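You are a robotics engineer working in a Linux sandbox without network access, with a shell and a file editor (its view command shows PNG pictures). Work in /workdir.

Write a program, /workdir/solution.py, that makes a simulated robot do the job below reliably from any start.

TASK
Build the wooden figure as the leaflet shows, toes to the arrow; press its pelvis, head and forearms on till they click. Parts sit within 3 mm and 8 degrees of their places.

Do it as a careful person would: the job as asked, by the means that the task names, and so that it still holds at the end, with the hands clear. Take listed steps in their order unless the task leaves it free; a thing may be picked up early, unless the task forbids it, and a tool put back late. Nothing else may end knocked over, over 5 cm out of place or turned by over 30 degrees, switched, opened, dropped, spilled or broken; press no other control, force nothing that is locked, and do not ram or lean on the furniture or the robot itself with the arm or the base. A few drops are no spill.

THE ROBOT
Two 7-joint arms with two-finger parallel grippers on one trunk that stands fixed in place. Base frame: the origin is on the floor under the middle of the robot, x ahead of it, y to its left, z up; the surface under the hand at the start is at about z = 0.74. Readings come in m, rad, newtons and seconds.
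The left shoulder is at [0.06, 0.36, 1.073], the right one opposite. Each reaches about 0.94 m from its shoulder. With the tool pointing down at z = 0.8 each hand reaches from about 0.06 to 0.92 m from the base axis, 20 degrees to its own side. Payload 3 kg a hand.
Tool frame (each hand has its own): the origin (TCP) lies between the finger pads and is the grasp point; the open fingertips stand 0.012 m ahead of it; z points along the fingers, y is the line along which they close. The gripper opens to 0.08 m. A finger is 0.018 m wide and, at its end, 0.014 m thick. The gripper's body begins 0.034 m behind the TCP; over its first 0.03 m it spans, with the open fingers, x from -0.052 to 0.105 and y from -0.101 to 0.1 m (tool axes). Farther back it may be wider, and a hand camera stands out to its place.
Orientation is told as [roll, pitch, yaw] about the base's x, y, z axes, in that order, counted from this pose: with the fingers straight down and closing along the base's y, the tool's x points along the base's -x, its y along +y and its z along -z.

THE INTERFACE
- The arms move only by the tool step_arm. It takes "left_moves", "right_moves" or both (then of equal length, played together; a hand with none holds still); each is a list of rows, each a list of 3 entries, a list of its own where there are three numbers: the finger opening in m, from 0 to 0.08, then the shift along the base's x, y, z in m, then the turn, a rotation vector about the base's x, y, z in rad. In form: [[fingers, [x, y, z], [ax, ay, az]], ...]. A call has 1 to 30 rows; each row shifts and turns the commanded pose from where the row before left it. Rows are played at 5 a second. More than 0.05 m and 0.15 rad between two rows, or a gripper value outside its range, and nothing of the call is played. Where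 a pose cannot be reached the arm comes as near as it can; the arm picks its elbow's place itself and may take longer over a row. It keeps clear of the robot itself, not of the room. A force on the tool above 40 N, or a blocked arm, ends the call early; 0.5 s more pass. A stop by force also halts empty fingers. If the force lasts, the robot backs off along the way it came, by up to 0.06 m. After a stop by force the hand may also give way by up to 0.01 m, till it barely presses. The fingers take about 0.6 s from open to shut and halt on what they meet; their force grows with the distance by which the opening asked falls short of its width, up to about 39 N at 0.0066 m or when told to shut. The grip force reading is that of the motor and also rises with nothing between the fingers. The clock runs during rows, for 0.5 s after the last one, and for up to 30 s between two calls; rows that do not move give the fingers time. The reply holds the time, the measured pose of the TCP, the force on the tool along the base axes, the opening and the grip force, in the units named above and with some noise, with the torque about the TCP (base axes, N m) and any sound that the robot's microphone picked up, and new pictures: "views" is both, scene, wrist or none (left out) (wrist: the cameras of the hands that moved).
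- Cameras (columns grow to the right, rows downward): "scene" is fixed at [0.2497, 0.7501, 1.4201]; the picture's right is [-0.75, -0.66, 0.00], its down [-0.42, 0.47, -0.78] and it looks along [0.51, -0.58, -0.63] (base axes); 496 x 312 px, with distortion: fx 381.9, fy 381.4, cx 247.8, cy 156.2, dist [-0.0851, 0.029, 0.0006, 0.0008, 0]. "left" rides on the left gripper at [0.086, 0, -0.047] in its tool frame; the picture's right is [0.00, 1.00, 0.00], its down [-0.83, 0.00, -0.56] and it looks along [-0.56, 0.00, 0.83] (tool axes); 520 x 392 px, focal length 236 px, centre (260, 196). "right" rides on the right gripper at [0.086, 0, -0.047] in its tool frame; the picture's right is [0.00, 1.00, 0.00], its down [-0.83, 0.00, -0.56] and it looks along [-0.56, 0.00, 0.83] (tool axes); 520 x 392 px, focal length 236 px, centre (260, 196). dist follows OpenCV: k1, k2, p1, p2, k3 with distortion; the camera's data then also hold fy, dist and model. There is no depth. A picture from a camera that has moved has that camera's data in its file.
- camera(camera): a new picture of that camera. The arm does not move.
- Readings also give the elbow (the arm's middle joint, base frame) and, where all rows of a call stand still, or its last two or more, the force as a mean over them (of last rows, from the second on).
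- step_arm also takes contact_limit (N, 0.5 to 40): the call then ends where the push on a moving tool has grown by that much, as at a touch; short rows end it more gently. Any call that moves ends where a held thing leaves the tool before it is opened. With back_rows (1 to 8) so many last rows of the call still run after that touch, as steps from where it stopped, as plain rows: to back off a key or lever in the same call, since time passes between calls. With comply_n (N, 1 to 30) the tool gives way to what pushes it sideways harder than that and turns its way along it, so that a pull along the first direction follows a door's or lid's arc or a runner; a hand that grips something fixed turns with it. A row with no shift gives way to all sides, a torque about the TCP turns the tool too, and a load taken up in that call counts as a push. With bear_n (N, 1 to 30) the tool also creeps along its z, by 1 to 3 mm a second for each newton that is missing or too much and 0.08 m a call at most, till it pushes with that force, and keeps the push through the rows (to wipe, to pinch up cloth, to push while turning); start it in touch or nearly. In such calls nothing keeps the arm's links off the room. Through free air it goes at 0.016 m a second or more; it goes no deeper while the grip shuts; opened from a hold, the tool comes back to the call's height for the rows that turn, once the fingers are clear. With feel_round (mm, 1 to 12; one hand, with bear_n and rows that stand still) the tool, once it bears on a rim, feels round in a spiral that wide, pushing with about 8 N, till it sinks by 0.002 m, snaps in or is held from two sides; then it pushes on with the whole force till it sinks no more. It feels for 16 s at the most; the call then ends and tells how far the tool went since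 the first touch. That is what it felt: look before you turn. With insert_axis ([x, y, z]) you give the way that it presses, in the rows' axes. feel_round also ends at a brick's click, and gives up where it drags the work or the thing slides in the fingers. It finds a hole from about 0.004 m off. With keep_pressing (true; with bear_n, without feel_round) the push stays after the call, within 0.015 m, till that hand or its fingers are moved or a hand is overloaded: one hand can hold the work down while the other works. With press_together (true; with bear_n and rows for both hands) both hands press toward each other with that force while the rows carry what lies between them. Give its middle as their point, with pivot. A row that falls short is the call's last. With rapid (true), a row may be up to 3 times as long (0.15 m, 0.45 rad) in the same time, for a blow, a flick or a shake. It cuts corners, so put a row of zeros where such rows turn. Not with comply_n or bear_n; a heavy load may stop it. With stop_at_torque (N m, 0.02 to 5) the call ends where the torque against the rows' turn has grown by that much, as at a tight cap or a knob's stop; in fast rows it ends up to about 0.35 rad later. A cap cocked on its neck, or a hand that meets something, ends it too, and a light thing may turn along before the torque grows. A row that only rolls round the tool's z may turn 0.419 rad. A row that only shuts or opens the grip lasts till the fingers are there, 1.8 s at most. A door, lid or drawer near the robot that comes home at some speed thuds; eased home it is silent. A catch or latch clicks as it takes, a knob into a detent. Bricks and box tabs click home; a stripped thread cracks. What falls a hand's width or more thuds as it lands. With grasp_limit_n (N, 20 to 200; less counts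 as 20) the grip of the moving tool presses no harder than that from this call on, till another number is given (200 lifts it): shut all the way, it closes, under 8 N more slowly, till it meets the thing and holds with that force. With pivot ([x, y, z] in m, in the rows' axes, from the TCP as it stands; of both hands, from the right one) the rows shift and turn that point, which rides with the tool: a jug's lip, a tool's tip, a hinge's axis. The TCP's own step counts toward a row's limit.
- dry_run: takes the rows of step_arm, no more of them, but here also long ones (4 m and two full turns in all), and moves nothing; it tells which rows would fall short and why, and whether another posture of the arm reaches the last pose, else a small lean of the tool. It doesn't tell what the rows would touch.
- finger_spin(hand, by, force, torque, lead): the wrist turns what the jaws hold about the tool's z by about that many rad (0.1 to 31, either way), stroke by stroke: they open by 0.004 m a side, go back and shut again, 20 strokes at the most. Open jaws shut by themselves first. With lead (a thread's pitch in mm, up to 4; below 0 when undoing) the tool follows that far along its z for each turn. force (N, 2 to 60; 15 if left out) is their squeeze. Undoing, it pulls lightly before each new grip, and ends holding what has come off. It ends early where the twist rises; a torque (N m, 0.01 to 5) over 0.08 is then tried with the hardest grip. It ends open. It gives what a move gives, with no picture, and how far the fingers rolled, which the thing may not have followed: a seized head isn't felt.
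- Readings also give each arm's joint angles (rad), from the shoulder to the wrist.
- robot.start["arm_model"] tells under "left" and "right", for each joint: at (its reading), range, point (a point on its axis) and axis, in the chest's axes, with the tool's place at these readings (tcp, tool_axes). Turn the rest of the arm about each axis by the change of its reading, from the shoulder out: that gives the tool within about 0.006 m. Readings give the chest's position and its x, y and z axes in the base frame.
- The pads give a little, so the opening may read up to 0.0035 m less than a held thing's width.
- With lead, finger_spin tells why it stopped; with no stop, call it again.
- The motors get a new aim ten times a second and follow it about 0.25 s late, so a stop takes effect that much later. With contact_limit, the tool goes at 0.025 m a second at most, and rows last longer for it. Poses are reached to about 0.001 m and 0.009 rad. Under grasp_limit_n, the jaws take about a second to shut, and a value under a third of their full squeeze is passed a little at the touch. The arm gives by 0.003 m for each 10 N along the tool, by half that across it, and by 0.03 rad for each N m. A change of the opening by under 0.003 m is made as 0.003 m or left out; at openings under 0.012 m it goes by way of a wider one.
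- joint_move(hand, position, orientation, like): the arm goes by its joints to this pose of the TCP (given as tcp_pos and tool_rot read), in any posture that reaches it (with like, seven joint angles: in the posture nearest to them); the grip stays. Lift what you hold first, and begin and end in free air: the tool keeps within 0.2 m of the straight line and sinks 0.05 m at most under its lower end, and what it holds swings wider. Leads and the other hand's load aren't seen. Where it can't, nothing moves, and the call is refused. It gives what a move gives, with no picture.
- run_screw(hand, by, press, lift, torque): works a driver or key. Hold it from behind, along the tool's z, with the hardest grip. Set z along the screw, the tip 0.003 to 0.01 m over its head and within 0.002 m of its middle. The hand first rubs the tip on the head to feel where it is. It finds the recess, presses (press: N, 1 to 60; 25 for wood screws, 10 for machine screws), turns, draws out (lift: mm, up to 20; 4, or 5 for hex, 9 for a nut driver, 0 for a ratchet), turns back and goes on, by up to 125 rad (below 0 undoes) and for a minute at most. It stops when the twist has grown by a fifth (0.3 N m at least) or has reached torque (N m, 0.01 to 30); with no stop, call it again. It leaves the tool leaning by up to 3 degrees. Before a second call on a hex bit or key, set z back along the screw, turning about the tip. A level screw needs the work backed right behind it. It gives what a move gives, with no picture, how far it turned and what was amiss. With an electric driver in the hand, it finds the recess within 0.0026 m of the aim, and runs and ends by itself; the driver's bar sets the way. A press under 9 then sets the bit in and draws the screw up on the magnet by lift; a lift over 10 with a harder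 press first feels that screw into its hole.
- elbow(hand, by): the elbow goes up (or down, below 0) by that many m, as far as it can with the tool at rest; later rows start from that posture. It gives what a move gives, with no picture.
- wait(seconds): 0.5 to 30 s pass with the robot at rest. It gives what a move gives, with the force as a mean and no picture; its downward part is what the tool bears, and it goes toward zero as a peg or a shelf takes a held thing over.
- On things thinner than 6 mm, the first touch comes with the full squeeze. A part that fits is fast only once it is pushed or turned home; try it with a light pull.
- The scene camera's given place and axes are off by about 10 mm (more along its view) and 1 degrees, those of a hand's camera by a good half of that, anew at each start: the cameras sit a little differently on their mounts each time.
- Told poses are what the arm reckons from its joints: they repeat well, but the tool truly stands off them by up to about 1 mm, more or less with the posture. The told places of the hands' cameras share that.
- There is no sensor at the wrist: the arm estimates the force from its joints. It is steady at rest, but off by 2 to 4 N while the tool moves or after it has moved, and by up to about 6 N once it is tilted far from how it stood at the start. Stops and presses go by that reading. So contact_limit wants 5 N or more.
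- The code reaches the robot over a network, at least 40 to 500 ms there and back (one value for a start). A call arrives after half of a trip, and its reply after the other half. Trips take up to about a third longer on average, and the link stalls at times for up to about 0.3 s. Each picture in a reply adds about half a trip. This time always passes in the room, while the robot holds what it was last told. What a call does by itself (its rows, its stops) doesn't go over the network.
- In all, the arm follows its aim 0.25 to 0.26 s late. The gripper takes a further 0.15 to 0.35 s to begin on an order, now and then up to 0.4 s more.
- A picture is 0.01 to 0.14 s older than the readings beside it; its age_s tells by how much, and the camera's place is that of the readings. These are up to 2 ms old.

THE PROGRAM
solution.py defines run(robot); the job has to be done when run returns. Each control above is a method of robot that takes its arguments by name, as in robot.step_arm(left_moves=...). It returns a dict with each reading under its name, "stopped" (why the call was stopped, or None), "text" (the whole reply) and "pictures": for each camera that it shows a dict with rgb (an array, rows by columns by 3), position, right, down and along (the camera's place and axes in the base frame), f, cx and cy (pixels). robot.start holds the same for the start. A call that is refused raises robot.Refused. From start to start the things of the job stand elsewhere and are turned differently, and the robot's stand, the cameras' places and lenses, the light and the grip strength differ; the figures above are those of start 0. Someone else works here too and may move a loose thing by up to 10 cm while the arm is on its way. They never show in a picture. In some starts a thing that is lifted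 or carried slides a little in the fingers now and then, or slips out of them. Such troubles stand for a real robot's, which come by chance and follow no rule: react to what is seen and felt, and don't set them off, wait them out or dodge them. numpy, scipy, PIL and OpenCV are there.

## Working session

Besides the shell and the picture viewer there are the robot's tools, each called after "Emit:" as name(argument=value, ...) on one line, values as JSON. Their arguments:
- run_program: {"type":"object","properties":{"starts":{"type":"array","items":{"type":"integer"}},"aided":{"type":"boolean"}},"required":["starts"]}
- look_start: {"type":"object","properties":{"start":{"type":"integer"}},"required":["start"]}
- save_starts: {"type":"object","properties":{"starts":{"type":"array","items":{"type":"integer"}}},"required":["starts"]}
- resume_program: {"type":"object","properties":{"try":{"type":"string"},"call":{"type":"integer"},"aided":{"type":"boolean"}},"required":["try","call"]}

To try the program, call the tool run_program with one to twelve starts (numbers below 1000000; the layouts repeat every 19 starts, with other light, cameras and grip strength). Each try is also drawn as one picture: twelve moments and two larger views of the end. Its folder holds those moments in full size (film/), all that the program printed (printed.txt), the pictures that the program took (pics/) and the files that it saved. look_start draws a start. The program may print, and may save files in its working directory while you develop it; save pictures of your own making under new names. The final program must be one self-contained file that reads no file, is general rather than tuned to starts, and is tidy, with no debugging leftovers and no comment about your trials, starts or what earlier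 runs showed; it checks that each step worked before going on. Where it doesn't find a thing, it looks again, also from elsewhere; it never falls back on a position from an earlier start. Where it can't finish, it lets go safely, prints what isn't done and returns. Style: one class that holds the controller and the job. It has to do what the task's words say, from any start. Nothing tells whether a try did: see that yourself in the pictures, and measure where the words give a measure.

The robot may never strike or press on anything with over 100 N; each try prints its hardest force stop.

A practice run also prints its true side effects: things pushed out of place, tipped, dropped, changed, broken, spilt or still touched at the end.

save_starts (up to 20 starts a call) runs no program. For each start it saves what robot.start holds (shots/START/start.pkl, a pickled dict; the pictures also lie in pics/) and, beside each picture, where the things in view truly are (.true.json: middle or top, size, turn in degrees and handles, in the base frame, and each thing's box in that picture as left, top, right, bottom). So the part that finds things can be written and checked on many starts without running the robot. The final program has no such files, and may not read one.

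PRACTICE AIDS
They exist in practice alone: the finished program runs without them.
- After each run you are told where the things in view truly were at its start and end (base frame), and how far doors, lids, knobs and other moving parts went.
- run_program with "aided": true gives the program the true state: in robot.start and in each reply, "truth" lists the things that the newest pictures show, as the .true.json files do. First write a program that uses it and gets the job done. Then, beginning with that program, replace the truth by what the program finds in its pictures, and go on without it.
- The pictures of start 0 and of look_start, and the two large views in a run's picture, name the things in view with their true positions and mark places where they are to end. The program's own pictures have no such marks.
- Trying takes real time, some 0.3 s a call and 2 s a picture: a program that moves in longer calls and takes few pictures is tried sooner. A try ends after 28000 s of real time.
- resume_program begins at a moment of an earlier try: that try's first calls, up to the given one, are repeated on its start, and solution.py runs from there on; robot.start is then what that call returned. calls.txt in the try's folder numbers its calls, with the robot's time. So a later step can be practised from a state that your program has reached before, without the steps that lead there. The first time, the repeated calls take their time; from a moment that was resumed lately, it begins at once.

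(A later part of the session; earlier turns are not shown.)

```bash
cd /workdir; cat dev/offall.sh; cat dev/s.sh
```

```text
#!/bin/bash
export OPENBLAS_NUM_THREADS=1; cd /workdir/dev
L=${1:-list(range(19))}
timeout 560 python3 offline.py "($L)[0::2]" $2 > /tmp/o0 2>&1 & timeout 560 python3 offline.py "($L)[1::2]" $2 > /tmp/o1 2>&1; wait; cat /tmp/o0 /tmp/o1 | sort -n | cut -c1-260
#!/bin/bash
# s.sh RUNPREFIX : mishaps per run
for d in /workdir/runs/$1*; do echo "## $(basename $d)"; awk '/^== step/{st=$3} /^c[0-9]+ grip/{g=$1" "$3" "$4} /STUCK|leant|refused|left the tool|pop|Error|stock missing \[.[a-z]/{sub(/^ +/,""); print "s" st, "[" g "]", $0}' $d/out.txt | sed 's/!! STUCK//; s/  */ /g; s/refused joint_move//' | cut -c1-${2:-170} | uniq -c -w 60 | sed 's/^ *//' | head -${3:-25}; done
```

```bash
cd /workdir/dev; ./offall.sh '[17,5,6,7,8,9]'
```

```text
5 ok 461 191s site[ 0.6  -0.01] + foot; NO chest; B; + chest; B; + thigh
6 ok 444 141s site[0.6 0. ] + upper arm; NO head; B; + head; B
7 ok 464 148s site[ 0.62 -0.02] NO pelvis; B; + pelvis; B; + shin; + head
8 ok 458 122s site[0.67 0.  ] + shin; B; + thigh; + foot; + foot
9 ok 407 103s site[0.58 0.  ] + neck; B
17 ok 397 116s site[0.6 0. ] B
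```

```bash
cd /workdir/dev; sed -n 1,360p job.py
```

```text
from sight import *

HOVER = 0.025
LIFT = 0.045
ROUND = ("shin", "knee", "thigh", "waist", "neck", "head", "upper arm")
CLICKING = ("pelvis", "head", "forearm")
# Where each part is gripped: the point and the width in mm, the line of closing (None: any across the part), a cost.
GRIPS = {
    "base": [((0, 0, 156), 32, X, 0), ((0, 0, 166), 32, X, 1), ((0, 0, 177), 32, X, 4),
             ((14, 0, 166), 4, Y, 3), ((-14, 0, 166), 4, Y, 3)],
    "foot": [((0, 0, 8), 18, X, 0), ((0, -12.5, 5), 45, Y, 2), ((0, 0, 7.5), 15, Z, 2)],
    "shin": [((0, 0, 43), 20, None, 0), ((0, 0, 30), 19, None, 1), ((0, 0, 29), 58, Z, 3), ((0, 0, 12), 16.5, None, 4)],
    "knee": [((0, 0, 7), 18, None, 0), ((0, 0, 7), 14, Z, 3)],
    "thigh": [((0, 0, 44), 24, None, 0), ((0, 0, 32), 23, None, 1), ((0, 0, 29), 58, Z, 3), ((0, 0, 12), 20, None, 4)],
    "pelvis": [((0, 0, 15), 52, X, 0), ((0, 0, 15), 29, Y, 1), ((10, 0, 16), 32, Z, 3), ((-10, 0, 16), 32, Z, 3),
               *[((0, 0, z), 6, line, 4) for z in (55, 112) for line in (X, Y)]],
    "waist": [((0, 0, 8.5), 26, None, 0), ((0, 0, 8.5), 17, Z, 3)],
    "chest": [((0, 0, 41), 32, Y, 0), ((0, 0, 30), 32, Y, 1), ((0, 0, 16), 49, X, 1), ((0, 0, 25), 50, Z, 3),
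              *[((side * x, 0, z), width, Y, 3) for side in (1, -1) for x, z, width in ((14, 44, 31), (31, 42, 19), (45, 54, 4.6))]],
    "neck": [((0, 0, 6), 17, None, 0), ((0, 0, 6), 12, Z, 3), ((0, 0, 3), 17, None, 4), ((0, 0, 9), 17, None, 4)],
    "head": [((0, 0, 22), 29, None, 0), ((0, 0, 20.5), 41, Z, 3)],
    "upper arm": [((0, 0, 31), 17, None, 0), ((0, 0, 20), 18, None, 0.2), ((0, 0, 30.5), 61, Z, 3),
                  ((0, 0, 8), 18, None, 4), ((0, 0, 45), 14.5, None, 4)],
    "forearm": [((0, 0, 55), 8.5, Y, 0), ((0, 0, 28), 12.5, None, 1.5), ((0, 0, 10), 15.5, None, 4), ((0, 0, 40), 11, None, 4),
                ((0, 0, 55), 17, X, 4), ((0, 0, 35), 70.5, Z, 6)],
}
# Grasps for want of better ones: by how much the closing fingers turn the part, and how far off its middle they take it.
MAKESHIFTS = [(0, 0.005), (0, -0.005), (0.35, 0), (-0.35, 0), (0.7, 0), (-0.7, 0)]
# The ways of their own that may point up when parts are put down, with costs; the others stand or lie on any side.
RESTS = {"pelvis": [((0, 1, -0.11), 0), ((0, -1, -0.11), 0)],
         "foot": [(Z, 0), *[((side * x, 0, z), cost) for x, z, cost in ((0.47, 0.88, 1), (1, 0, 4), (0.85, -0.53, 7)) for side in (1, -1)]]}


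def figure_seats():
    """The parts' places in the leaflet's order: each on a pin of its carrier, with its pose there and the pin's length."""
    seats = {"base": SimpleNamespace(name="base", kind="base", on_base=np.eye(4), part=None)}

    def add(kind, hand, carrier, at, pin):
        name, side = f"{hand} {kind}".strip(), -HANDS.get(hand, 0)
        spins = np.radians(np.arange(0, 360, 30) if kind in ROUND else side * np.array([35, 50, 65]) if kind == "foot" else [0, 180])
        at, carrier = pose(at[:3, 3] / 1000, at[:3, :3]), seats[carrier]
        seats[name] = SimpleNamespace(name=name, kind=kind, side=side, carrier=carrier, at=at, on_base=carrier.on_base @ at,
                                      pin=pin / 1000, spins=spins, spin=0.0, part=None, threaded=False)

    for (kind, z), hand in itertools.product((("foot", 22), ("shin", 37), ("knee", 95), ("thigh", 109)), HANDS):
        add(kind, hand, "base", pose([-14 * HANDS[hand], 0, z]), 184 - z)
    add("pelvis", "", "base", pose([0, 0, 168]), 16)
    for kind, z in (("waist", 32), ("chest", 48.8), ("neck", 100), ("head", 112.5)):
        add(kind, "", "pelvis", pose([0, 0, z]), 127 - z)
    for hand in HANDS:
        add("upper arm", hand, "chest", shoulder(-HANDS[hand]) @ pose([0, 0, 9]), 18.5)
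    for hand in HANDS:
        add("forearm", hand, hand + " upper arm", pose([0, 0, 50.8]), 10.2)
    return seats


def home_of(seat):
    return seat.carrier.part.T @ seat.at


def goals_of(seat):
    """The poses in which a part may end on a seat, each with the heights over it at which it may be let go."""
    depths = [seat.pin] if seat.kind in CLICKING else [seat.pin - 0.001, seat.pin - 0.004, 0.07, 0.055, 0.04, 0.03, 0.02]
    heights = [seat.pin - depth for depth in depths if depth <= min(seat.pin, 0.08)]
    return [SimpleNamespace(T=home_of(seat) @ turn(Z, spin), axis=home_of(seat)[:3, 2], spin=spin, hover=seat.pin + HOVER,
                            heights=heights, cost=0.0, tip=apply(home_of(seat), seat.pin * Z)) for spin in seat.spins]


def facing(place):
    """The base's pose at a place, with its arrow toward the robot."""
    return pose(place) @ turn(Z, -np.pi / 2)


def behind(places, site, spread):
    """Whether places lie behind a site, as the robot sees it, and no farther than spread to its side."""
    return (places[..., 0] > site[0] - 0.05) & (abs(places[..., 1] - site[1]) < spread)


def table_goal(T, cost, fall=0.0):
    """A pose on the table in which a part may end; it may be let go up to fall above it."""
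    return SimpleNamespace(T=T, axis=Z, hover=0.035, heights=list(np.arange(0, fall + 0.001, 0.003)), cost=cost, tip=None)


def stands(hover, tip, kind, grip):
    """Tool poses behind which the camera can watch a pin's tip, with the poses halfway there and their costs.

    Where the fingers or their load would hide the tip, the tool is tipped and drawn back till the camera looks over them.
    """
    def droop(points):
        return np.arctan2(MOUNT[0, 3] - points[..., 0], points[..., 2] - MOUNT[2, 3])

    skyline = min(droop(apply(grip, SHAPES[kind].pieces[0].corners)).min(), droop(np.array([0.01, 0, 0.013])))
    for pitch, back in ((0, 0), (0, 0.03), (0.3, 0.03), (0.6, 0.04), (0.9, 0.05)):
        stand = backed(hover @ turn(Y, -pitch), back)
        if droop(apply(inv(backed(stand, 0.06)), tip)) < skyline - 0.1:
            break
    return [(stand, backed(hover @ turn(Y, -pitch / 2), back / 2), pitch)] + [(hover, hover, 2.5)] * bool(back)


class Job(Sight):
    def __init__(self, robot):
        super().__init__(robot)
        self.seats = figure_seats()
        self.seats["base"].part = self.base
        self.site = self.base_home = None
        self.in_doubt, self.searches = False, 0

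    # ---- planning ----

    def viewpoints(self, hand, T, opening, points, load=None):
        """Two tool poses behind T, some way apart, from which to look at what lies before it; or None."""
        poses = np.array([T @ pose([0, aside, -0.06]) for aside in (0, 0.04, -0.04, 0.06, -0.06)])
        free = self.gripper_room(poses, opening, points) > 0.005
        if load:
            tree, skin = load
            free &= [tree.query(apply(T, skin), distance_upper_bound=0.02)[0].min() > 0.008 for T in poses]
        stretch = np.linalg.norm(poses[:, :3, 3] - 0.21 * T[:3, 2] - self.arms[hand]["points"][1], axis=1)
        pairs = [[a, b] for a, b in ((1, 2), (3, 0), (4, 0)) if free[[0, a, b]].all()]
        return list(poses[min(pairs, key=lambda pair: max(*stretch[pair], 0.73))]) if pairs else None

    def grasps(self, part, points, skew=0.0, aside=0.0):
        """The ways in which the gripper fits round a part where it stands; far ones may be taken with the very fingertips."""
        points, grasps = np.vstack([points, apply(part.T, SHAPES[part.kind].skin)]), []
        outward = min((middle_of(part) - arm["points"][1] for arm in self.arms.values()), key=np.linalg.norm)
        for point, width, line, cost in GRIPS[part.kind]:
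            point, width = apply(part.T, np.array(point) / 1000), width / 1000
            gripped = pose(point) @ turn(Z, skew) @ pose(-point) @ part.T
            if line is not None:
                lines = [gripped[:3, :3] @ line * side for side in (1, -1)]
            elif abs(gripped[2, 2]) > 0.95:
                lines = [unit(np.cross(gripped[:3, 2], apply(turn(Z, k * np.pi / 6 + skew), outward * [1, 1, 0]))) for k in range(12)]
            else:
                lines = [unit(np.cross(gripped[:3, 2], Z)) * side for side in (1, -1)]
            lines = [unit(line * [1, 1, 0.3]) if abs(line[2]) < 0.15 and not part.mounted else line for line in lines if abs(line[2]) < 0.45]
            tilts = [15, 27, 38, 49, 62] + [75, 90] * (part.mounted and part is not self.base)
            for line, tilt in itertools.product(lines, np.radians([0] + tilts + [-tilt for tilt in tilts])):
                T = frame(point, line[2] * line - Z, np.cross(Z, line)) @ turn(Y, tilt)
                for shy in (0, 0.008):
                    grasp = self.fitted(T @ pose([aside, 0, -shy]), point, width, points, 0.035 * abs(skew))
                    if grasp:
                        lean = np.arccos(np.clip(-T[:3, 2] @ part.T[:3, 2], -1, 1)) if part.mounted else abs(tilt)
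                        grasp.grip, grasp.cost = inv(grasp.tool) @ gripped, grasp.cost + cost + lean + 50 * shy
                        grasps.append(grasp)
                        if np.linalg.norm(outward) < 0.89 or T[:3, 2] @ unit(outward) < 0.5:
                            break
        return grasps

    def fitted(self, T, point, width, points, wider):
        """A grasp at tool pose T, raised till the fingertips are off the table, if the pads still meet the point and there is room."""
        for spare in (0.016, 0.008):
            opening = min(width + spare + wider, OPEN)
            tips = apply(T, np.vstack([block(*box.T) for box in gripper_boxes(opening)[:4]]))
            tool = shifted(T, max((self.level(tips) + 0.0012 - tips[:, 2]).max(), 0) * Z)
            x = apply(inv(tool), point)[0]
            if abs(x) > 0.0065:
                tool = shifted(tool, (x - np.sign(x) * 0.0065) * tool[:3, 0] * [1, 1, 0] / (1.001 - tool[2, 0] ** 2))
            x, _, z = apply(inv(tool), point)
            if z < 0.0102:
                room = self.gripper_room([backed(tool, by) for by in (0, 0.02, 0.045)], opening, points).min()
                if room > 0.002:
                    return SimpleNamespace(tool=tool, width=width, opening=opening,
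                                           cost=30 * np.hypot(x, z) + 60 * (0.016 - spare) + 100 * max(0.006 - room, 0))
        return None

    def placing(self, hand, kind, grip, width, goals, points, tree):
        """The best way for a hand with this grip on a part to bring it to one of the goals, or None."""
        ways, chains, load = [], [], (tree, apply(grip, SHAPES[kind].skin[::5]))
        for goal in goals:
            final = goal.T @ inv(grip)
            hover = shifted(final, goal.hover * goal.axis)
            if final[2, 2] > 0.45 or self.gripper_room([hover], width + 0.008, points)[0] < 0.006:
                continue
            for height in goal.heights:
                end = shifted(final, height * goal.axis)
                room = self.gripper_room([end, shifted(end, 0.012 * goal.axis), backed(end, 0.03), backed(end, 0.06)], width + 0.008, points).min()
                if room > 0.002:
                    break
            else:
                continue
            for stand, halfway, cost in [(hover, hover, 0.0)] if goal.tip is None else stands(hover, goal.tip, kind, grip):
                viewpoints = [hover] if goal.tip is None else self.viewpoints(hand, stand, width, points, load)
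                if viewpoints:
                    cost += goal.cost + 0.3 * goal.heights.index(height) + 100 * max(0.007 - room, 0)
                    ways.append(SimpleNamespace(goal=goal, height=height, hover=hover, viewpoints=viewpoints, cost=cost))
                    chains.append(viewpoints + [halfway, hover, end, backed(end, 0.06)])
        if ways:
            for way, posture, cost in zip(ways, *self.reach(hand, chains, tree)):
                way.posture, way.cost = posture, way.cost + cost
        return min((way for way in ways if np.isfinite(way.cost)), key=lambda way: way.cost, default=None)

    def reachable(self, hand, grasps, points, tree):
        """Those grasps that a hand can look at, take and go on with, the best first, with viewpoints and posture."""
        shoulder = self.arms[hand]["points"][1]
        ways = [SimpleNamespace(grasp=grasp, hand=hand, viewpoints=self.viewpoints(hand, grasp.tool, OPEN, points))
                for grasp in grasps if np.linalg.norm(backed(grasp.tool, 0.21)[:3, 3] - shoulder) < 0.81]
        ways = [way for way in ways if way.viewpoints]
        if ways:
            for way, posture, cost in zip(ways, *self.reach(hand, [w.viewpoints + [w.grasp.tool, w.grasp.after] for w in ways], tree)):
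                way.posture, way.cost = posture, cost + way.grasp.cost - HANDS[hand] * way.grasp.tool[1, 3]
        return sorted((way for way in ways if np.isfinite(way.cost)), key=lambda way: way.cost)

    def plan(self, part, goals, ignored=(), makeshift=(0, 0)):
        """The best hand and grasp to bring a part to one of the goals (with none: to press it where it is), or None."""
        points, around = self.obstacles(part, *ignored), self.obstacles(*ignored)
        tree, best, grasps = cKDTree(points), None, self.grasps(part, points, *makeshift)
        for grasp in grasps:
            grasp.after = shifted(grasp.tool, -0.008 * part.T[:3, 2] if goals is None else LIFT * Z)
        grasps = [grasp for grasp in grasps if self.gripper_room([grasp.after], grasp.width, points)[0] > 0.001]
        onward = {}
        for way in sorted((way for hand in HANDS for way in self.reachable(hand, grasps, around, tree)), key=lambda way: way.cost):
            if best and way.cost + 0.2 >= best.cost:
                break
            key = (way.hand, *np.round(way.grasp.grip[:3, 2 * (part.kind in ROUND):] * 300).ravel())
            if key not in onward:
                onward[key] = SimpleNamespace(cost=0.0) if goals is None else self.placing(
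                    way.hand, part.kind, way.grasp.grip, way.grasp.width, goals, points, tree)
            if onward[key] and (not best or way.cost + onward[key].cost < best.cost):
                best, way.part, way.makeshift, way.cost = way, part, makeshift, way.cost + onward[key].cost
        return best

    def lies_free(self, kind, T, tree):
        """Whether a part at this pose would rest on one level, well on the table and clear of everything."""
        skin = apply(T, SHAPES[kind].skin[::3])
        return tree.query(skin)[0].min() > 0.008 and np.ptp(self.level(skin)) == 0 and skin[:, 0].min() > self.front + 0.015

    def base_places(self, width, room=0.0):
        """Places for the base beside the boards, up to width from the middle line, with so much room round their middle."""
        places = block(np.arange(self.front + 0.08, 0.76, 0.01), np.arange(-width, width, 0.01), [TABLE])
        free = cKDTree(self.obstacles(*self.figure())[:, :2]).query(places[:, :2])[0] >= room
        return places[free & (board_distance(self.boards, places) > 0.073)]

    def base_spots(self):
        """Goals for standing the base where nothing lies: where it stood, or as near to that as may be."""
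        T, places = self.base.T, self.base_places(0.5, 0.078)
        distance = np.linalg.norm(places - T[:3, 3], axis=1) + (0 if upright(T) else 9 * (np.linalg.norm(places - T[:3, 3], axis=1) < 0.14))
        goals = [table_goal(frame(places[k], Z, T[:3, 0]) @ turn(Z, yaw), 1 + 10 * distance[k] + abs(yaw))
                 for k in distance.argsort()[:150:10] for yaw in (0, 0.8, -0.8)]
        return goals + [table_goal(T, 0.0)] * int(upright(T) and not len(self.unseen))

    def free_spots(self, part, *shunned):
        """Goals for putting a part down, as it is held if need be, where there is room and away from the shunned places."""
        if part is self.base:
            return self.base_spots()
        places = block(np.arange(max(self.front + 0.04, 0.4), 0.8, 0.015), np.arange(-0.48, 0.48, 0.015), [TABLE])
        places[:, 2], points = self.level(places), self.obstacles(part)
        size = np.linalg.norm(SHAPES[part.kind].skin - SHAPES[part.kind].middle, axis=1).max() if part.kind in ("pelvis", "chest") else 0.02
        low = np.minimum(cKDTree(points[:, :2]).query(places[:, :2])[0], abs(board_distance(self.boards, places)))
        room = cKDTree(points[points[:, 2] > BOARD + 0.0085][:, :2]).query(places[:, :2])[0]
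        cost = abs(places[:, 1]) + 0.7 * abs(places[:, 0] - 0.55) + 4 * np.maximum(0.115 - room, 0) + 5 * np.maximum(size + 0.01 - low, 0)
        taken = cKDTree([self.site, *shunned]).query(places)[0] < 0.16
        cost[(low < 0.02) | (room < 0.04) | taken | behind(places, self.site, 0.17)] = np.inf
        rests = [(np.array(upward, float), extra) for upward, extra in RESTS.get(part.kind, [(Z, 0), (Y, 2), (-Y, 2)])]
        if all(upward @ part.T[2, :3] < 0.99 for upward, _ in rests):
            rests.append((part.T[2, :3], 9))
        rests = [(upward, extra and extra + 3 * (upward @ part.T[2, :3] > 0.99)) for upward, extra in rests]
        goals, tree = [], cKDTree(points)
        for hand in [hand for hand in HANDS if self.held[hand] is part] or HANDS:
            prices, enough = np.where(HANDS[hand] * places[:, 1] > -0.1, 5 * cost, np.inf), len(goals) + 48
            while np.isfinite(prices.min()) and len(goals) < enough:
                place = places[prices.argmin()]
                poses = [(resting(part.kind, upward, k * np.pi / 4, place), extra) for upward, extra in rests for k in range(8)]
                if self.held[hand] is part:
                    depth = max(apply(part.grip, SHAPES[part.kind].skin)[:, 2].max(), 0.014)
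                    poses += [(frame(place + depth * Z, -Z, turn(Z, k * np.pi / 2)[:3, 0]) @ part.grip, 14) for k in range(4)]
                goals += [table_goal(T, prices.min() + extra, 0.012 if part.kind == "foot" else 0.006 * (abs(T[2, 2]) < 0.9))
                          for T, extra in poses if self.lies_free(part.kind, T, tree)]
                prices[np.linalg.norm(places - place, axis=1) < 0.07] = np.inf
        return goals + [table_goal(part.T, 20, 0.006)] * (part in self.held.values())

    # ---- handling ----

    def views_from(self, hand, way):
        """Two pictures, from the viewpoints of a grasp or a placing."""
        self.travel(hand, way.viewpoints[0], way.posture)
        return [self.look(hand), self.look(hand, way.viewpoints[1])]

    def grip(self, plan):
        """Look at the part closely and grip it as planned."""
        hand, part, grasp = plan.hand, plan.part, plan.grasp
        self.opening[hand] = OPEN
        views = self.views_from(hand, plan)
        if part.mounted:
            self.measure_mounted(part, views)
        else:
            self.recognise(part, views)
        near = [g for g in self.grasps(part, self.obstacles(part), *plan.makeshift)
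                if g.width == grasp.width and close(g.tool, grasp.tool, 0.025, 0.25)]
        near = [g for g in near if settle(self.arms[hand], g.tool[None], self.joints(hand)[None], 12, margin=0.08, pull=0.0)[1][0]]
        if not near:
            raise Stuck(f"the {part.kind} lies otherwise than it seemed")
        grasp = min(near, key=lambda g: np.linalg.norm(g.grip[:3, 3] - grasp.grip[:3, 3]))
        self.opening[hand], self.way_out[hand] = grasp.opening, backed(grasp.tool, 0.06)
        self.slide(hand, backed(grasp.tool, 0.06), backed(grasp.tool, 0.04))
        if self.slide(hand, grasp.tool, step=0.005, contact_limit=10)["stopped"]:
            raise Stuck(f"the fingers met something on their way to the {part.kind}")
        self.fingers(hand, 0.0, 1)
        if not -0.005 < self.width(hand) - grasp.width < 0.003 + 0.03 * abs(plan.makeshift[0]):
            self.fingers(hand, grasp.opening)
            raise Stuck(f"the fingers didn't close on the {part.kind}")
        part.grip = shifted(grasp.grip, (inv(self.tool(hand)) @ grasp.tool)[:3, 3] * [1, 0, 1])
        part.width, part.taken, part.doubts, self.held[hand] = grasp.width, part.grip, 0, part

    def pick(self, plan):
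        """Grip a part, lift it off and see how it sits in the fingers."""
        hand = plan.hand
        self.grip(plan)
        self.way_out[hand] = shifted(self.tool(hand), LIFT * Z)
        self.look(hand, self.way_out[hand], step=0.008, settling=True)
        if plan.part.doubts:
            self.look(hand, shifted(self.tool(hand), 0.02 * Z), settling=True)
        self.way_out[hand] = None
        self.check_grip(hand)

    def way_to(self, hand, goals):
        part, points = self.held[hand], self.obstacles()
        way = self.placing(hand, part.kind, part.grip, part.width, goals, points, cKDTree(points))
        if way is None:
            raise Stuck(f"the {part.kind} can't be brought to its place in this grip")
        return way

    def let_go(self, hand):
        """Open the fingers and draw back; gives a picture from there."""
        part, self.held[hand] = self.held[hand], None
        self.way_out[hand] = backed(self.tool(hand), 0.06)
        self.fingers(hand, part.width + 0.008, 4)
        view = self.look(hand, self.way_out[hand], step=0.01)
        self.way_out[hand] = None
        return view

    def put_down(self, hand, goals):
        """Lower the held part on one of the goals; one whose hold is unclear is left where it first touches."""
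        part, way = self.held[hand], self.way_to(hand, goals)
        self.travel(hand, way.hover, way.posture)
        self.look(hand)
        rest = shifted(way.goal.T @ inv(part.grip), way.height * Z)
        self.way_out[hand] = shifted(rest, way.goal.hover * Z)
        if not self.slide(hand, self.way_out[hand], shifted(rest, 0.005 * Z), step=0.005, contact_limit=8)["stopped"]:
            self.slide(hand, shifted(rest, -0.0005 * Z), step=0.0012, contact_limit=6)
        elif not part.doubts:
            self.suspect(part.kind, way.goal.T)
            raise Stuck(f"something is in the way under the {part.kind}")
        self.look(hand)
        self.carry(part, way.goal.T)
        view = self.let_go(hand)
        T, share, _ = fit(part.kind, part.T, [view], self.bodies(part), *leeway(part.T))
        self.carry(part, T)
        if share < 0.5:
            self.lose(part, "didn't stay where it was put")

    def set_aside(self, part, *shunned, limit=np.inf, makeshift=(0, 0)):
        """Move a part to a free spot, if a hand can do so with a grasp that costs less than the limit."""
        plan = self.plan(part, self.free_spots(part, *shunned), makeshift=makeshift)
        if not plan or plan.grasp.cost > limit:
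            return False
        self.pick(plan)
        self.put_down(plan.hand, self.free_spots(part, *shunned))
        return True

    def clear_round(self, part, works):
        """Move away those loose parts near this one without which something works; tells whether any was moved."""
```

```bash
cd /workdir/dev; sed -n 361,710p job.py
```

```text
        place = middle_of(part)
        blockers = sorted(self.loose(part), key=lambda p: np.linalg.norm(middle_of(p) - place))[:6]
        if not works(blockers):
            return False
        if any(works([blocker]) and self.set_aside(blocker, place) for blocker in blockers):
            return True
        for spared in blockers[::-1]:
            fewer = [blocker for blocker in blockers if blocker is not spared]
            blockers = fewer if works(fewer) else blockers
        return any([self.set_aside(blocker, place) for blocker in blockers])

    def uncover(self, part, goals):
        return self.clear_round(part, lambda blockers: self.plan(part, goals, blockers))

    def remove(self, part):
        """Set a part aside, if need be after what keeps the gripper from it, or with a makeshift; tells whether that was possible."""
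        return (self.set_aside(part) or self.uncover(part, self.free_spots(part)) and self.set_aside(part)
                or any(self.set_aside(part, makeshift=makeshift) for makeshift in MAKESHIFTS))

    def ease(self, part):
        """Make a part easier to take: move it, its neighbours or, as long as that can be lifted, the base."""
        if self.set_aside(part) or self.uncover(part, self.free_spots(part)):
            return True
        if not self.seats["pelvis"].part:
            self.make_way(part)
        return self.remove(part)

    def fetch(self, seat):
        """Take a part into a hand in such a way that it can go on the seat; gives the hand."""
        for _ in range(4):
            if not self.seats["pelvis"].part and not close(self.base.T, self.base_home, 0.02, 0.3):
                self.set_base()
            parts = [part for part in self.loose() if part.kind == seat.kind]
            plans = [plan for plan in (self.plan(part, goals_of(seat)) for part in parts) if plan]
            if plans:
                plan = min(plans, key=lambda plan: plan.cost)
                self.pick(plan)
                return plan.hand
            if not any(self.ease(part) for part in parts):
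                break
        self.suspect(seat.kind, home_of(seat))
        raise Stuck(f"no {seat.kind} can be taken")

    def empty_hands(self):
        """Draw the hands out of tight places and put down what they hold."""
        for hand, part in self.held.items():
            if part:
                self.fingers(hand, 0.0, 1)
                gone = not self.holds(hand)
                if gone or part.mounted and part is not self.base:
                    self.held[hand] = None
                    self.fingers(hand, part.width + 0.008, 4)
                if gone:
                    part.T, self.in_doubt = part.T if part.mounted else None, True
            if self.way_out[hand] is not None:
                self.slide(hand, self.way_out[hand], step=0.005, contact_limit=20)
                self.way_out[hand] = None
        for hand, part in self.held.items():
            if part:
                self.put_down(hand, self.free_spots(part))

    def lower(self, hand):
        """Get rid of a part that can't be brought anywhere: straight down till it touches, open, and up again."""
        high = self.tool(hand)
        self.slide(hand, shifted(high, (TABLE + 0.012 - high[2, 3]) * Z), contact_limit=8)
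        self.fingers(hand, self.held[hand].width + 0.012, 4)
        self.held[hand] = None
        self.slide(hand, high, contact_limit=15)

    def persist(self, step, *arguments, tries=8):
        """Do a step; after a mishap empty the hands, find what is astray and try another way. Gives what is amiss, if anything."""
        self.shunned = []
        for _ in range(tries):
            try:
                self.empty_hands()
                if self.in_doubt:
                    self.search()
                return step(*arguments)
            except (Stuck, self.robot.Refused, ValueError, cv2.error) as mishap:
                amiss = str(mishap)
                print(f"Mishap: {amiss}.")
                self.shunned += [self.last_goal] if self.last_goal else []
        return amiss

    # ---- the figure ----

    def crowds(self, part, sites, room=None):
        """Whether a loose part would be under the base at each site, or too near the figure to be gripped."""
        if room is None:
            room = 0.018 if part.kind in ROUND and abs(part.T[2, 2]) > 0.95 else 0.03
        return cKDTree(apply(part.T, SHAPES[part.kind].skin)[:, :2]).query(sites[..., :2])[0] < 0.068 + room

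    def shut_off(self, part):
        """Whether the figure, once it has grown as far as this part, would keep both arms from it."""
        seats = list(self.seats.values())
        seats = [seat for seat in seats[:max(k for k, seat in enumerate(seats) if seat.kind == part.kind)] if seat.kind != part.kind]
        points = np.vstack([self.fixtures] + [apply(facing(self.site) @ seat.on_base, SHAPES[seat.kind].skin) for seat in seats])
        grasps = self.grasps(part, points)
        for grasp in grasps:
            grasp.after = shifted(grasp.tool, LIFT * Z)
        return not any(len(self.reachable(hand, grasps, points, cKDTree(points))) > 1 for hand in HANDS)

    def move_base(self, place):
        """Stand the base at a place with its arrow toward the robot, in two goes if need be; tells whether it stands so."""
        goals = [table_goal(facing(place) @ turn(Z, yaw), 4 * abs(yaw) + 2 * bool(yaw)) for yaw in np.radians(np.arange(-180, 180, 30))]
        for _ in range(4):
            if close(self.base.T, facing(place), 0.012, 0.12):
                return True
            plan = self.plan(self.base, goals) or self.uncover(self.base, goals) and self.plan(self.base, goals)
            if not plan:
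                break
            self.pick(plan)
            self.put_down(plan.hand, goals)
        return False

    def make_way(self, part):
        """Move the base aside if it keeps the arms from a good grip on a part."""
        def cost(base_pose):
            stood = self.base.T
            self.carry(self.base, base_pose)
            plan = self.plan(part, self.free_spots(part))
            self.carry(self.base, stood)
            return plan.grasp.cost if plan else 100

        places, enough = self.base_places(0.5, 0.078), cost(pose(-Z)) + 1.5
        while len(places) and cost(self.base.T) > enough:
            place = places[np.linalg.norm(places - self.site, axis=1).argmin()]
            if cost(facing(place)) < enough:
                self.move_base(place)
            places = places[np.linalg.norm(places - place, axis=1) > 0.035]

    def set_base(self):
        """Clear a site where both hands can work, fetch forward what the figure would shut off, and stand the base there."""
        if self.base.T is None:
            self.lose(self.base, "can't be found")
        if not upright(self.base.T):
            self.remove(self.base)
            self.lose(self.base, "had fallen over")
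        places = self.base_places(0.15)
        cost = 2 * abs(places[:, 0] - 0.6) + 3 * abs(places[:, 1]) + 0.08 * sum(self.crowds(part, places) for part in self.loose())
        while np.isfinite(cost.min(initial=np.inf)):
            self.site = places[cost.argmin()]
            awkward = [part for part in sorted(self.loose(), key=lambda part: part.T[0, 3])
                       if self.crowds(part, self.site) or behind(middle_of(part), self.site, 0.4) and self.shut_off(part)]
            for part in [part for part in awkward if not self.set_aside(part, limit=3.0)]:
                self.make_way(part)
                self.remove(part)
            if not any(self.crowds(part, self.site, 0.008) for part in self.loose()) and self.move_base(self.site):
                break
            cost[np.linalg.norm(places - self.site, axis=1) < 0.025] = np.inf
        self.base_home, self.site = self.base.T, self.base.T[:3, 3]

    def tool_over(self, hand, seat, height, aside=(0, 0, 0)):
        """The tool pose that holds its part so high over the seat, shifted and turned aside if need be."""
        return home_of(seat) @ pose([*aside[:2], height]) @ turn(Z, seat.spin + aside[2]) @ inv(self.held[hand].grip)

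    def over_seat(self, hand, seat):
        """Where the held part's hole is, seen from its seat."""
        return (inv(home_of(seat)) @ self.tool(hand) @ self.held[hand].grip)[:3, 3]

    def sink(self, hand, seat, height, step):
        """Push the held part along its pin down to a height, giving way to the pin; tells whether it got there freely."""
        goal = shifted(self.tool(hand), (height - self.over_seat(hand, seat)[2]) * home_of(seat)[:3, 2])
        return not self.slide(hand, goal, step=step, contact_limit=9, comply_n=2)["stopped"]

    def wriggle(self, hand, seat):
        """Twist the held part to and fro about its seat's axis while bearing down on it."""
        home = home_of(seat)
        goals = [home @ pose(-depth * Z) @ turn(Z, angle) @ inv(home) @ self.tool(hand)
                 for depth, angle in ((0.003, 0.06), (0.007, -0.06), (0.01, 0))]
        self.slide(hand, *goals, step=0.0005, contact_limit=15, comply_n=2)

    def thread(self, hand, seat):
        """Slip the held part over the tip of its pin and on as far as the hand may go, feeling for the hole if need be."""
        way, carrier, tip = self.way_to(hand, goals_of(seat)), seat.carrier.part, apply(seat.at, seat.pin * Z)
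        part, seat.spin, views = self.held[hand], way.goal.spin, self.views_from(hand, way)
        deepest = max(way.height, 0.003) if seat.kind in CLICKING else way.height
        self.measure_mounted(carrier, views)
        turns = [(0, 0, 1), (0, 0, -1)] * (seat.kind in ("pelvis", "chest"))
        for aside in np.array([(0, 0, 0), (0, 0, 0), *turns, (1, 0, 0), (-1, 0, 0), (0, 1, 0), (0, -1, 0)]) * [0.0015, 0.0015, 0.07]:
            self.check_grip(hand)
            self.way_out[hand] = self.tool_over(hand, seat, way.goal.hover)
            self.measure_mounted(carrier, views + [self.look(hand, self.tool_over(hand, seat, seat.pin + 0.014))], tip)
            self.check_grip(hand)
            self.slide(hand, self.tool_over(hand, seat, seat.pin + 0.003, aside), step=0.005, contact_limit=9)
            free = self.sink(hand, seat, seat.pin - 0.007, 0.0008)
            if not free and seat.kind == "pelvis" and self.over_seat(hand, seat)[2] < seat.pin:
                self.wriggle(hand, seat)
            self.look(hand)
            *off, height = self.over_seat(hand, seat)
            if np.hypot(*off) < 0.0035 and height < seat.pin - 0.005:
                if free and deepest < seat.pin - 0.008:
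                    self.sink(hand, seat, deepest, 0.003)
                return
            self.slide(hand, shifted(self.tool(hand), (seat.pin + 0.014 - height) * home_of(seat)[:3, 2]), step=0.005)
            views = [self.look(hand, T) for T in way.viewpoints]
        raise Stuck(f"the {seat.kind} doesn't go on its pin")

    def press(self, hand, seat, clicks):
        """Press the held part home, harder each time, till so many clicks have been heard in all."""
        rows = [[0.0, list(-0.0006 * home_of(seat)[:3, 2]), [0, 0, 0]]] * 14
        for force in (12, 20, 32):
            yielding = {"comply_n": 2} if force == 12 and seat.kind != "forearm" else {}
            self.call("step_arm", **{hand + "_moves": rows}, contact_limit=force, **yielding)
            if self.clicks >= clicks:
                return

    def assume(self, seat, part):
        seat.part, part.T, part.height = part, home_of(seat) @ turn(Z, seat.spin), TABLE + seat.on_base[2, 3]
        part.mounted, part.carrier, part.sure = True, seat.carrier.part, False

    def confirm(self, seat, *views, least=0.55):
        """Whether a seat's part is seen on it, in these views or in new ones; if not, it counts as gone astray."""
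        part = seat.part
        part.sure = bool(views) and self.sits(part, views, least)
        if not part.sure:
            views = self.views_of(middle_of(part), 2, 0.5)
            self.measure_mounted(part.carrier, views)
            part.sure = self.sits(part, views, least)
        if not part.sure:
            seat.part, part.mounted, part.T = None, False, None
        return part.sure

    def mount(self, seat, *views):
        """Put a part on its seat and see that it sits there; one that is found nowhere else may be on it already."""
        if seat.kind == "forearm" and not (seat.carrier.part and seat.carrier.part.sure):
            self.mount(seat.carrier)
        astray = [part for part in self.parts if part.kind == seat.kind and part.T is None]
        if astray and not seat.part:
            self.assume(seat, astray[0])
            if self.confirm(seat, least=0.35 if seat.threaded else 0.55):
                return
        if not seat.part:
            hand = self.fetch(seat)
            part, clicks, seat.threaded = self.held[hand], self.clicks, False
            self.thread(hand, seat)
            self.assume(seat, part)
            seat.threaded = True
            if seat.kind in CLICKING:
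                self.press(hand, seat, clicks + 1)
            views = [self.let_go(hand)]
        if not self.confirm(seat, *views):
            self.suspect(seat.kind, home_of(seat))
            raise Stuck(f"the {seat.kind} doesn't sit on its pin")

    def fasten(self):
        """Press the clicking parts again, the last one first, till each of them has been heard to take."""
        seats = [seat for seat in self.seats.values() if seat.kind in CLICKING and seat.part]
        for seat in seats[::-1]:
            plan = self.clicks < len(seats) and self.plan(seat.part, None)
            if plan:
                self.grip(plan)
                self.press(plan.hand, seat, len(seats))
                self.let_go(plan.hand)
        if self.clicks < len(seats):
            raise Stuck("no click was heard")

    def inspect(self):
        """See that the head and the arms are still on, and put back what is not."""
        views = self.views_of(middle_of(self.seats["neck"].part), 2, 0.5)
        self.measure_mounted(self.seats["chest"].part, views)
        for seat in self.seats.values():
            if seat.kind in ("head", "upper arm", "forearm"):
                self.mount(seat, *views)
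        self.fasten()

    def foot_angle(self, seat):
        """Look at a foot on its rod and tell by how much its toes are turned outward."""
        views = self.views_of(apply(home_of(seat), [0, -0.01, 0.008]), 2, 0.9)
        self.measure_mounted(self.base, views)
        self.find_spin(seat.part, views)
        return (seat.side * gap(home_of(seat), seat.part.T)[1][2] + 1.2) % (2 * np.pi) - 1.2

    def stroke(self, seat, start, end, ignored=()):
        """The best way to turn a foot with a fingertip against its side or, where there is no room, on its instep; or None."""
        points, side, way = self.obstacles(seat.part, *ignored), seat.side, np.sign(start - end)
        tree, choices = cKDTree(points), []
        for on_top, opening, tilt, flip in itertools.product((False, True), (0.03, 0.06), (0.3, 0.5), (1, -1)):
            reach = opening / 2 + 0.007
            place = [side * reach, -0.022, 0.0101] if on_top else [side * way * (reach + 0.017), -0.028, 0.0025 + 0.009 * np.sin(tilt)]
            touch = backed(frame(place, [0, np.sin(tilt), -np.cos(tilt)], flip * Y), 0.012)
            angles = np.linspace(start, end - 0.35 * way, 4) if on_top else np.linspace(start + 0.2 * way, end, 4)
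            arc = [home_of(seat) @ turn(Z, side * angle) @ touch for angle in angles]
            chain = [backed(arc[0], 0.05), *arc, backed(arc[-1], 0.05)]
            room = self.gripper_room(chain, opening, points).min()
            for hand in HANDS if room > 0.002 else ():
                (posture,), (cost,) = self.reach(hand, [chain], tree)
                choices.append((cost + 9 * on_top + 0.5 * self.parked(hand) - 50 * room, hand, posture, chain, opening, on_top))
        return min((choice for choice in choices if np.isfinite(choice[0])), key=lambda choice: choice[0], default=None)

    def nudge(self, seat, start, end):
        """Turn a foot on its rod from one angle to another."""
        while not (stroke := self.stroke(seat, start, end)):
            if not self.clear_round(self.base, lambda blockers: self.stroke(seat, start, end, blockers)):
                raise Stuck(f"the {seat.name} can't be reached")
        (_, hand, posture, chain, opening, on_top), side, way = stroke, seat.side, np.sign(start - end)
        self.travel(hand, chain[0], posture)
        self.fingers(hand, opening, 1)
        self.way_out[hand] = chain[0]
        if self.slide(hand, backed(chain[1], 0.004 * on_top), step=0.005, contact_limit=9)["stopped"]:
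            raise Stuck(f"a finger met something on its way to the {seat.name}")
        self.way_out[hand] = chain[-1]
        self.slide(hand, *[backed(T, -0.0012 * on_top) for T in chain[1:-1]], step=0.004)
        self.slide(hand, shifted(chain[-2], 0.002 * side * way * home_of(seat)[:3, 0] * (not on_top)), chain[-1], step=0.008)
        self.way_out[hand], seat.part.T = None, home_of(seat) @ turn(Z, side * end)

    def square(self, seat):
        """Turn a foot till its toes point the arrow's way."""
        aim, angle = 0.02, self.foot_angle(seat)
        for _ in range(6):
            if abs(angle) < 0.06:
                return
            end = max(aim, angle - 1.2) if angle > 0 else 0.0
            self.nudge(seat, angle, end)
            before, angle = angle, self.foot_angle(seat)
            if end == aim and before > 0 and abs(angle) < 0.2:
                aim += 0.01 - angle
        raise Stuck(f"the {seat.name} doesn't turn to the arrow")

    def steps(self):
        """What is to be done, in order: the words for it, the method and its seats, and whether all later steps need it."""
        squaring = [(f"turn the {hand} foot to the arrow", self.square, [self.seats[hand + " foot"]], False) for hand in HANDS]
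        steps = [("find the parts", self.explore, [], True), ("stand the base in reach", self.set_base, [], True)]
        for seat in list(self.seats.values())[1:]:
            steps += squaring * (seat.kind == "pelvis") + [(f"put the {seat.name} on", self.mount, [seat], True)]
            steps += [step for step in squaring if step[2][0] is seat]
            steps += [("press the clicking parts home", self.fasten, [], False)] * (seat.kind in CLICKING)
        return steps + squaring + [("see that the figure stands whole", self.inspect, [], False)]

    def build(self):
        steps, undone = self.steps(), {}
        for k, (words, method, seats, needed) in enumerate(steps):
            undone[words] = self.persist(method, *seats, tries=8 if needed else 3)
            if undone[words] and needed:
                undone.update({later[0]: "not begun" for later in steps[k + 1:]})
                break
        for hand in HANDS:
            self.in_doubt = False
            undone[f"take the {hand} hand away"] = self.persist(self.park, hand, tries=3)
        for hand in HANDS:
            if self.held[hand]:
                self.lower(hand)
        print("\n".join(f"Not done: {words} ({amiss})." for words, amiss in undone.items() if amiss) or "The figure is built.")
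```

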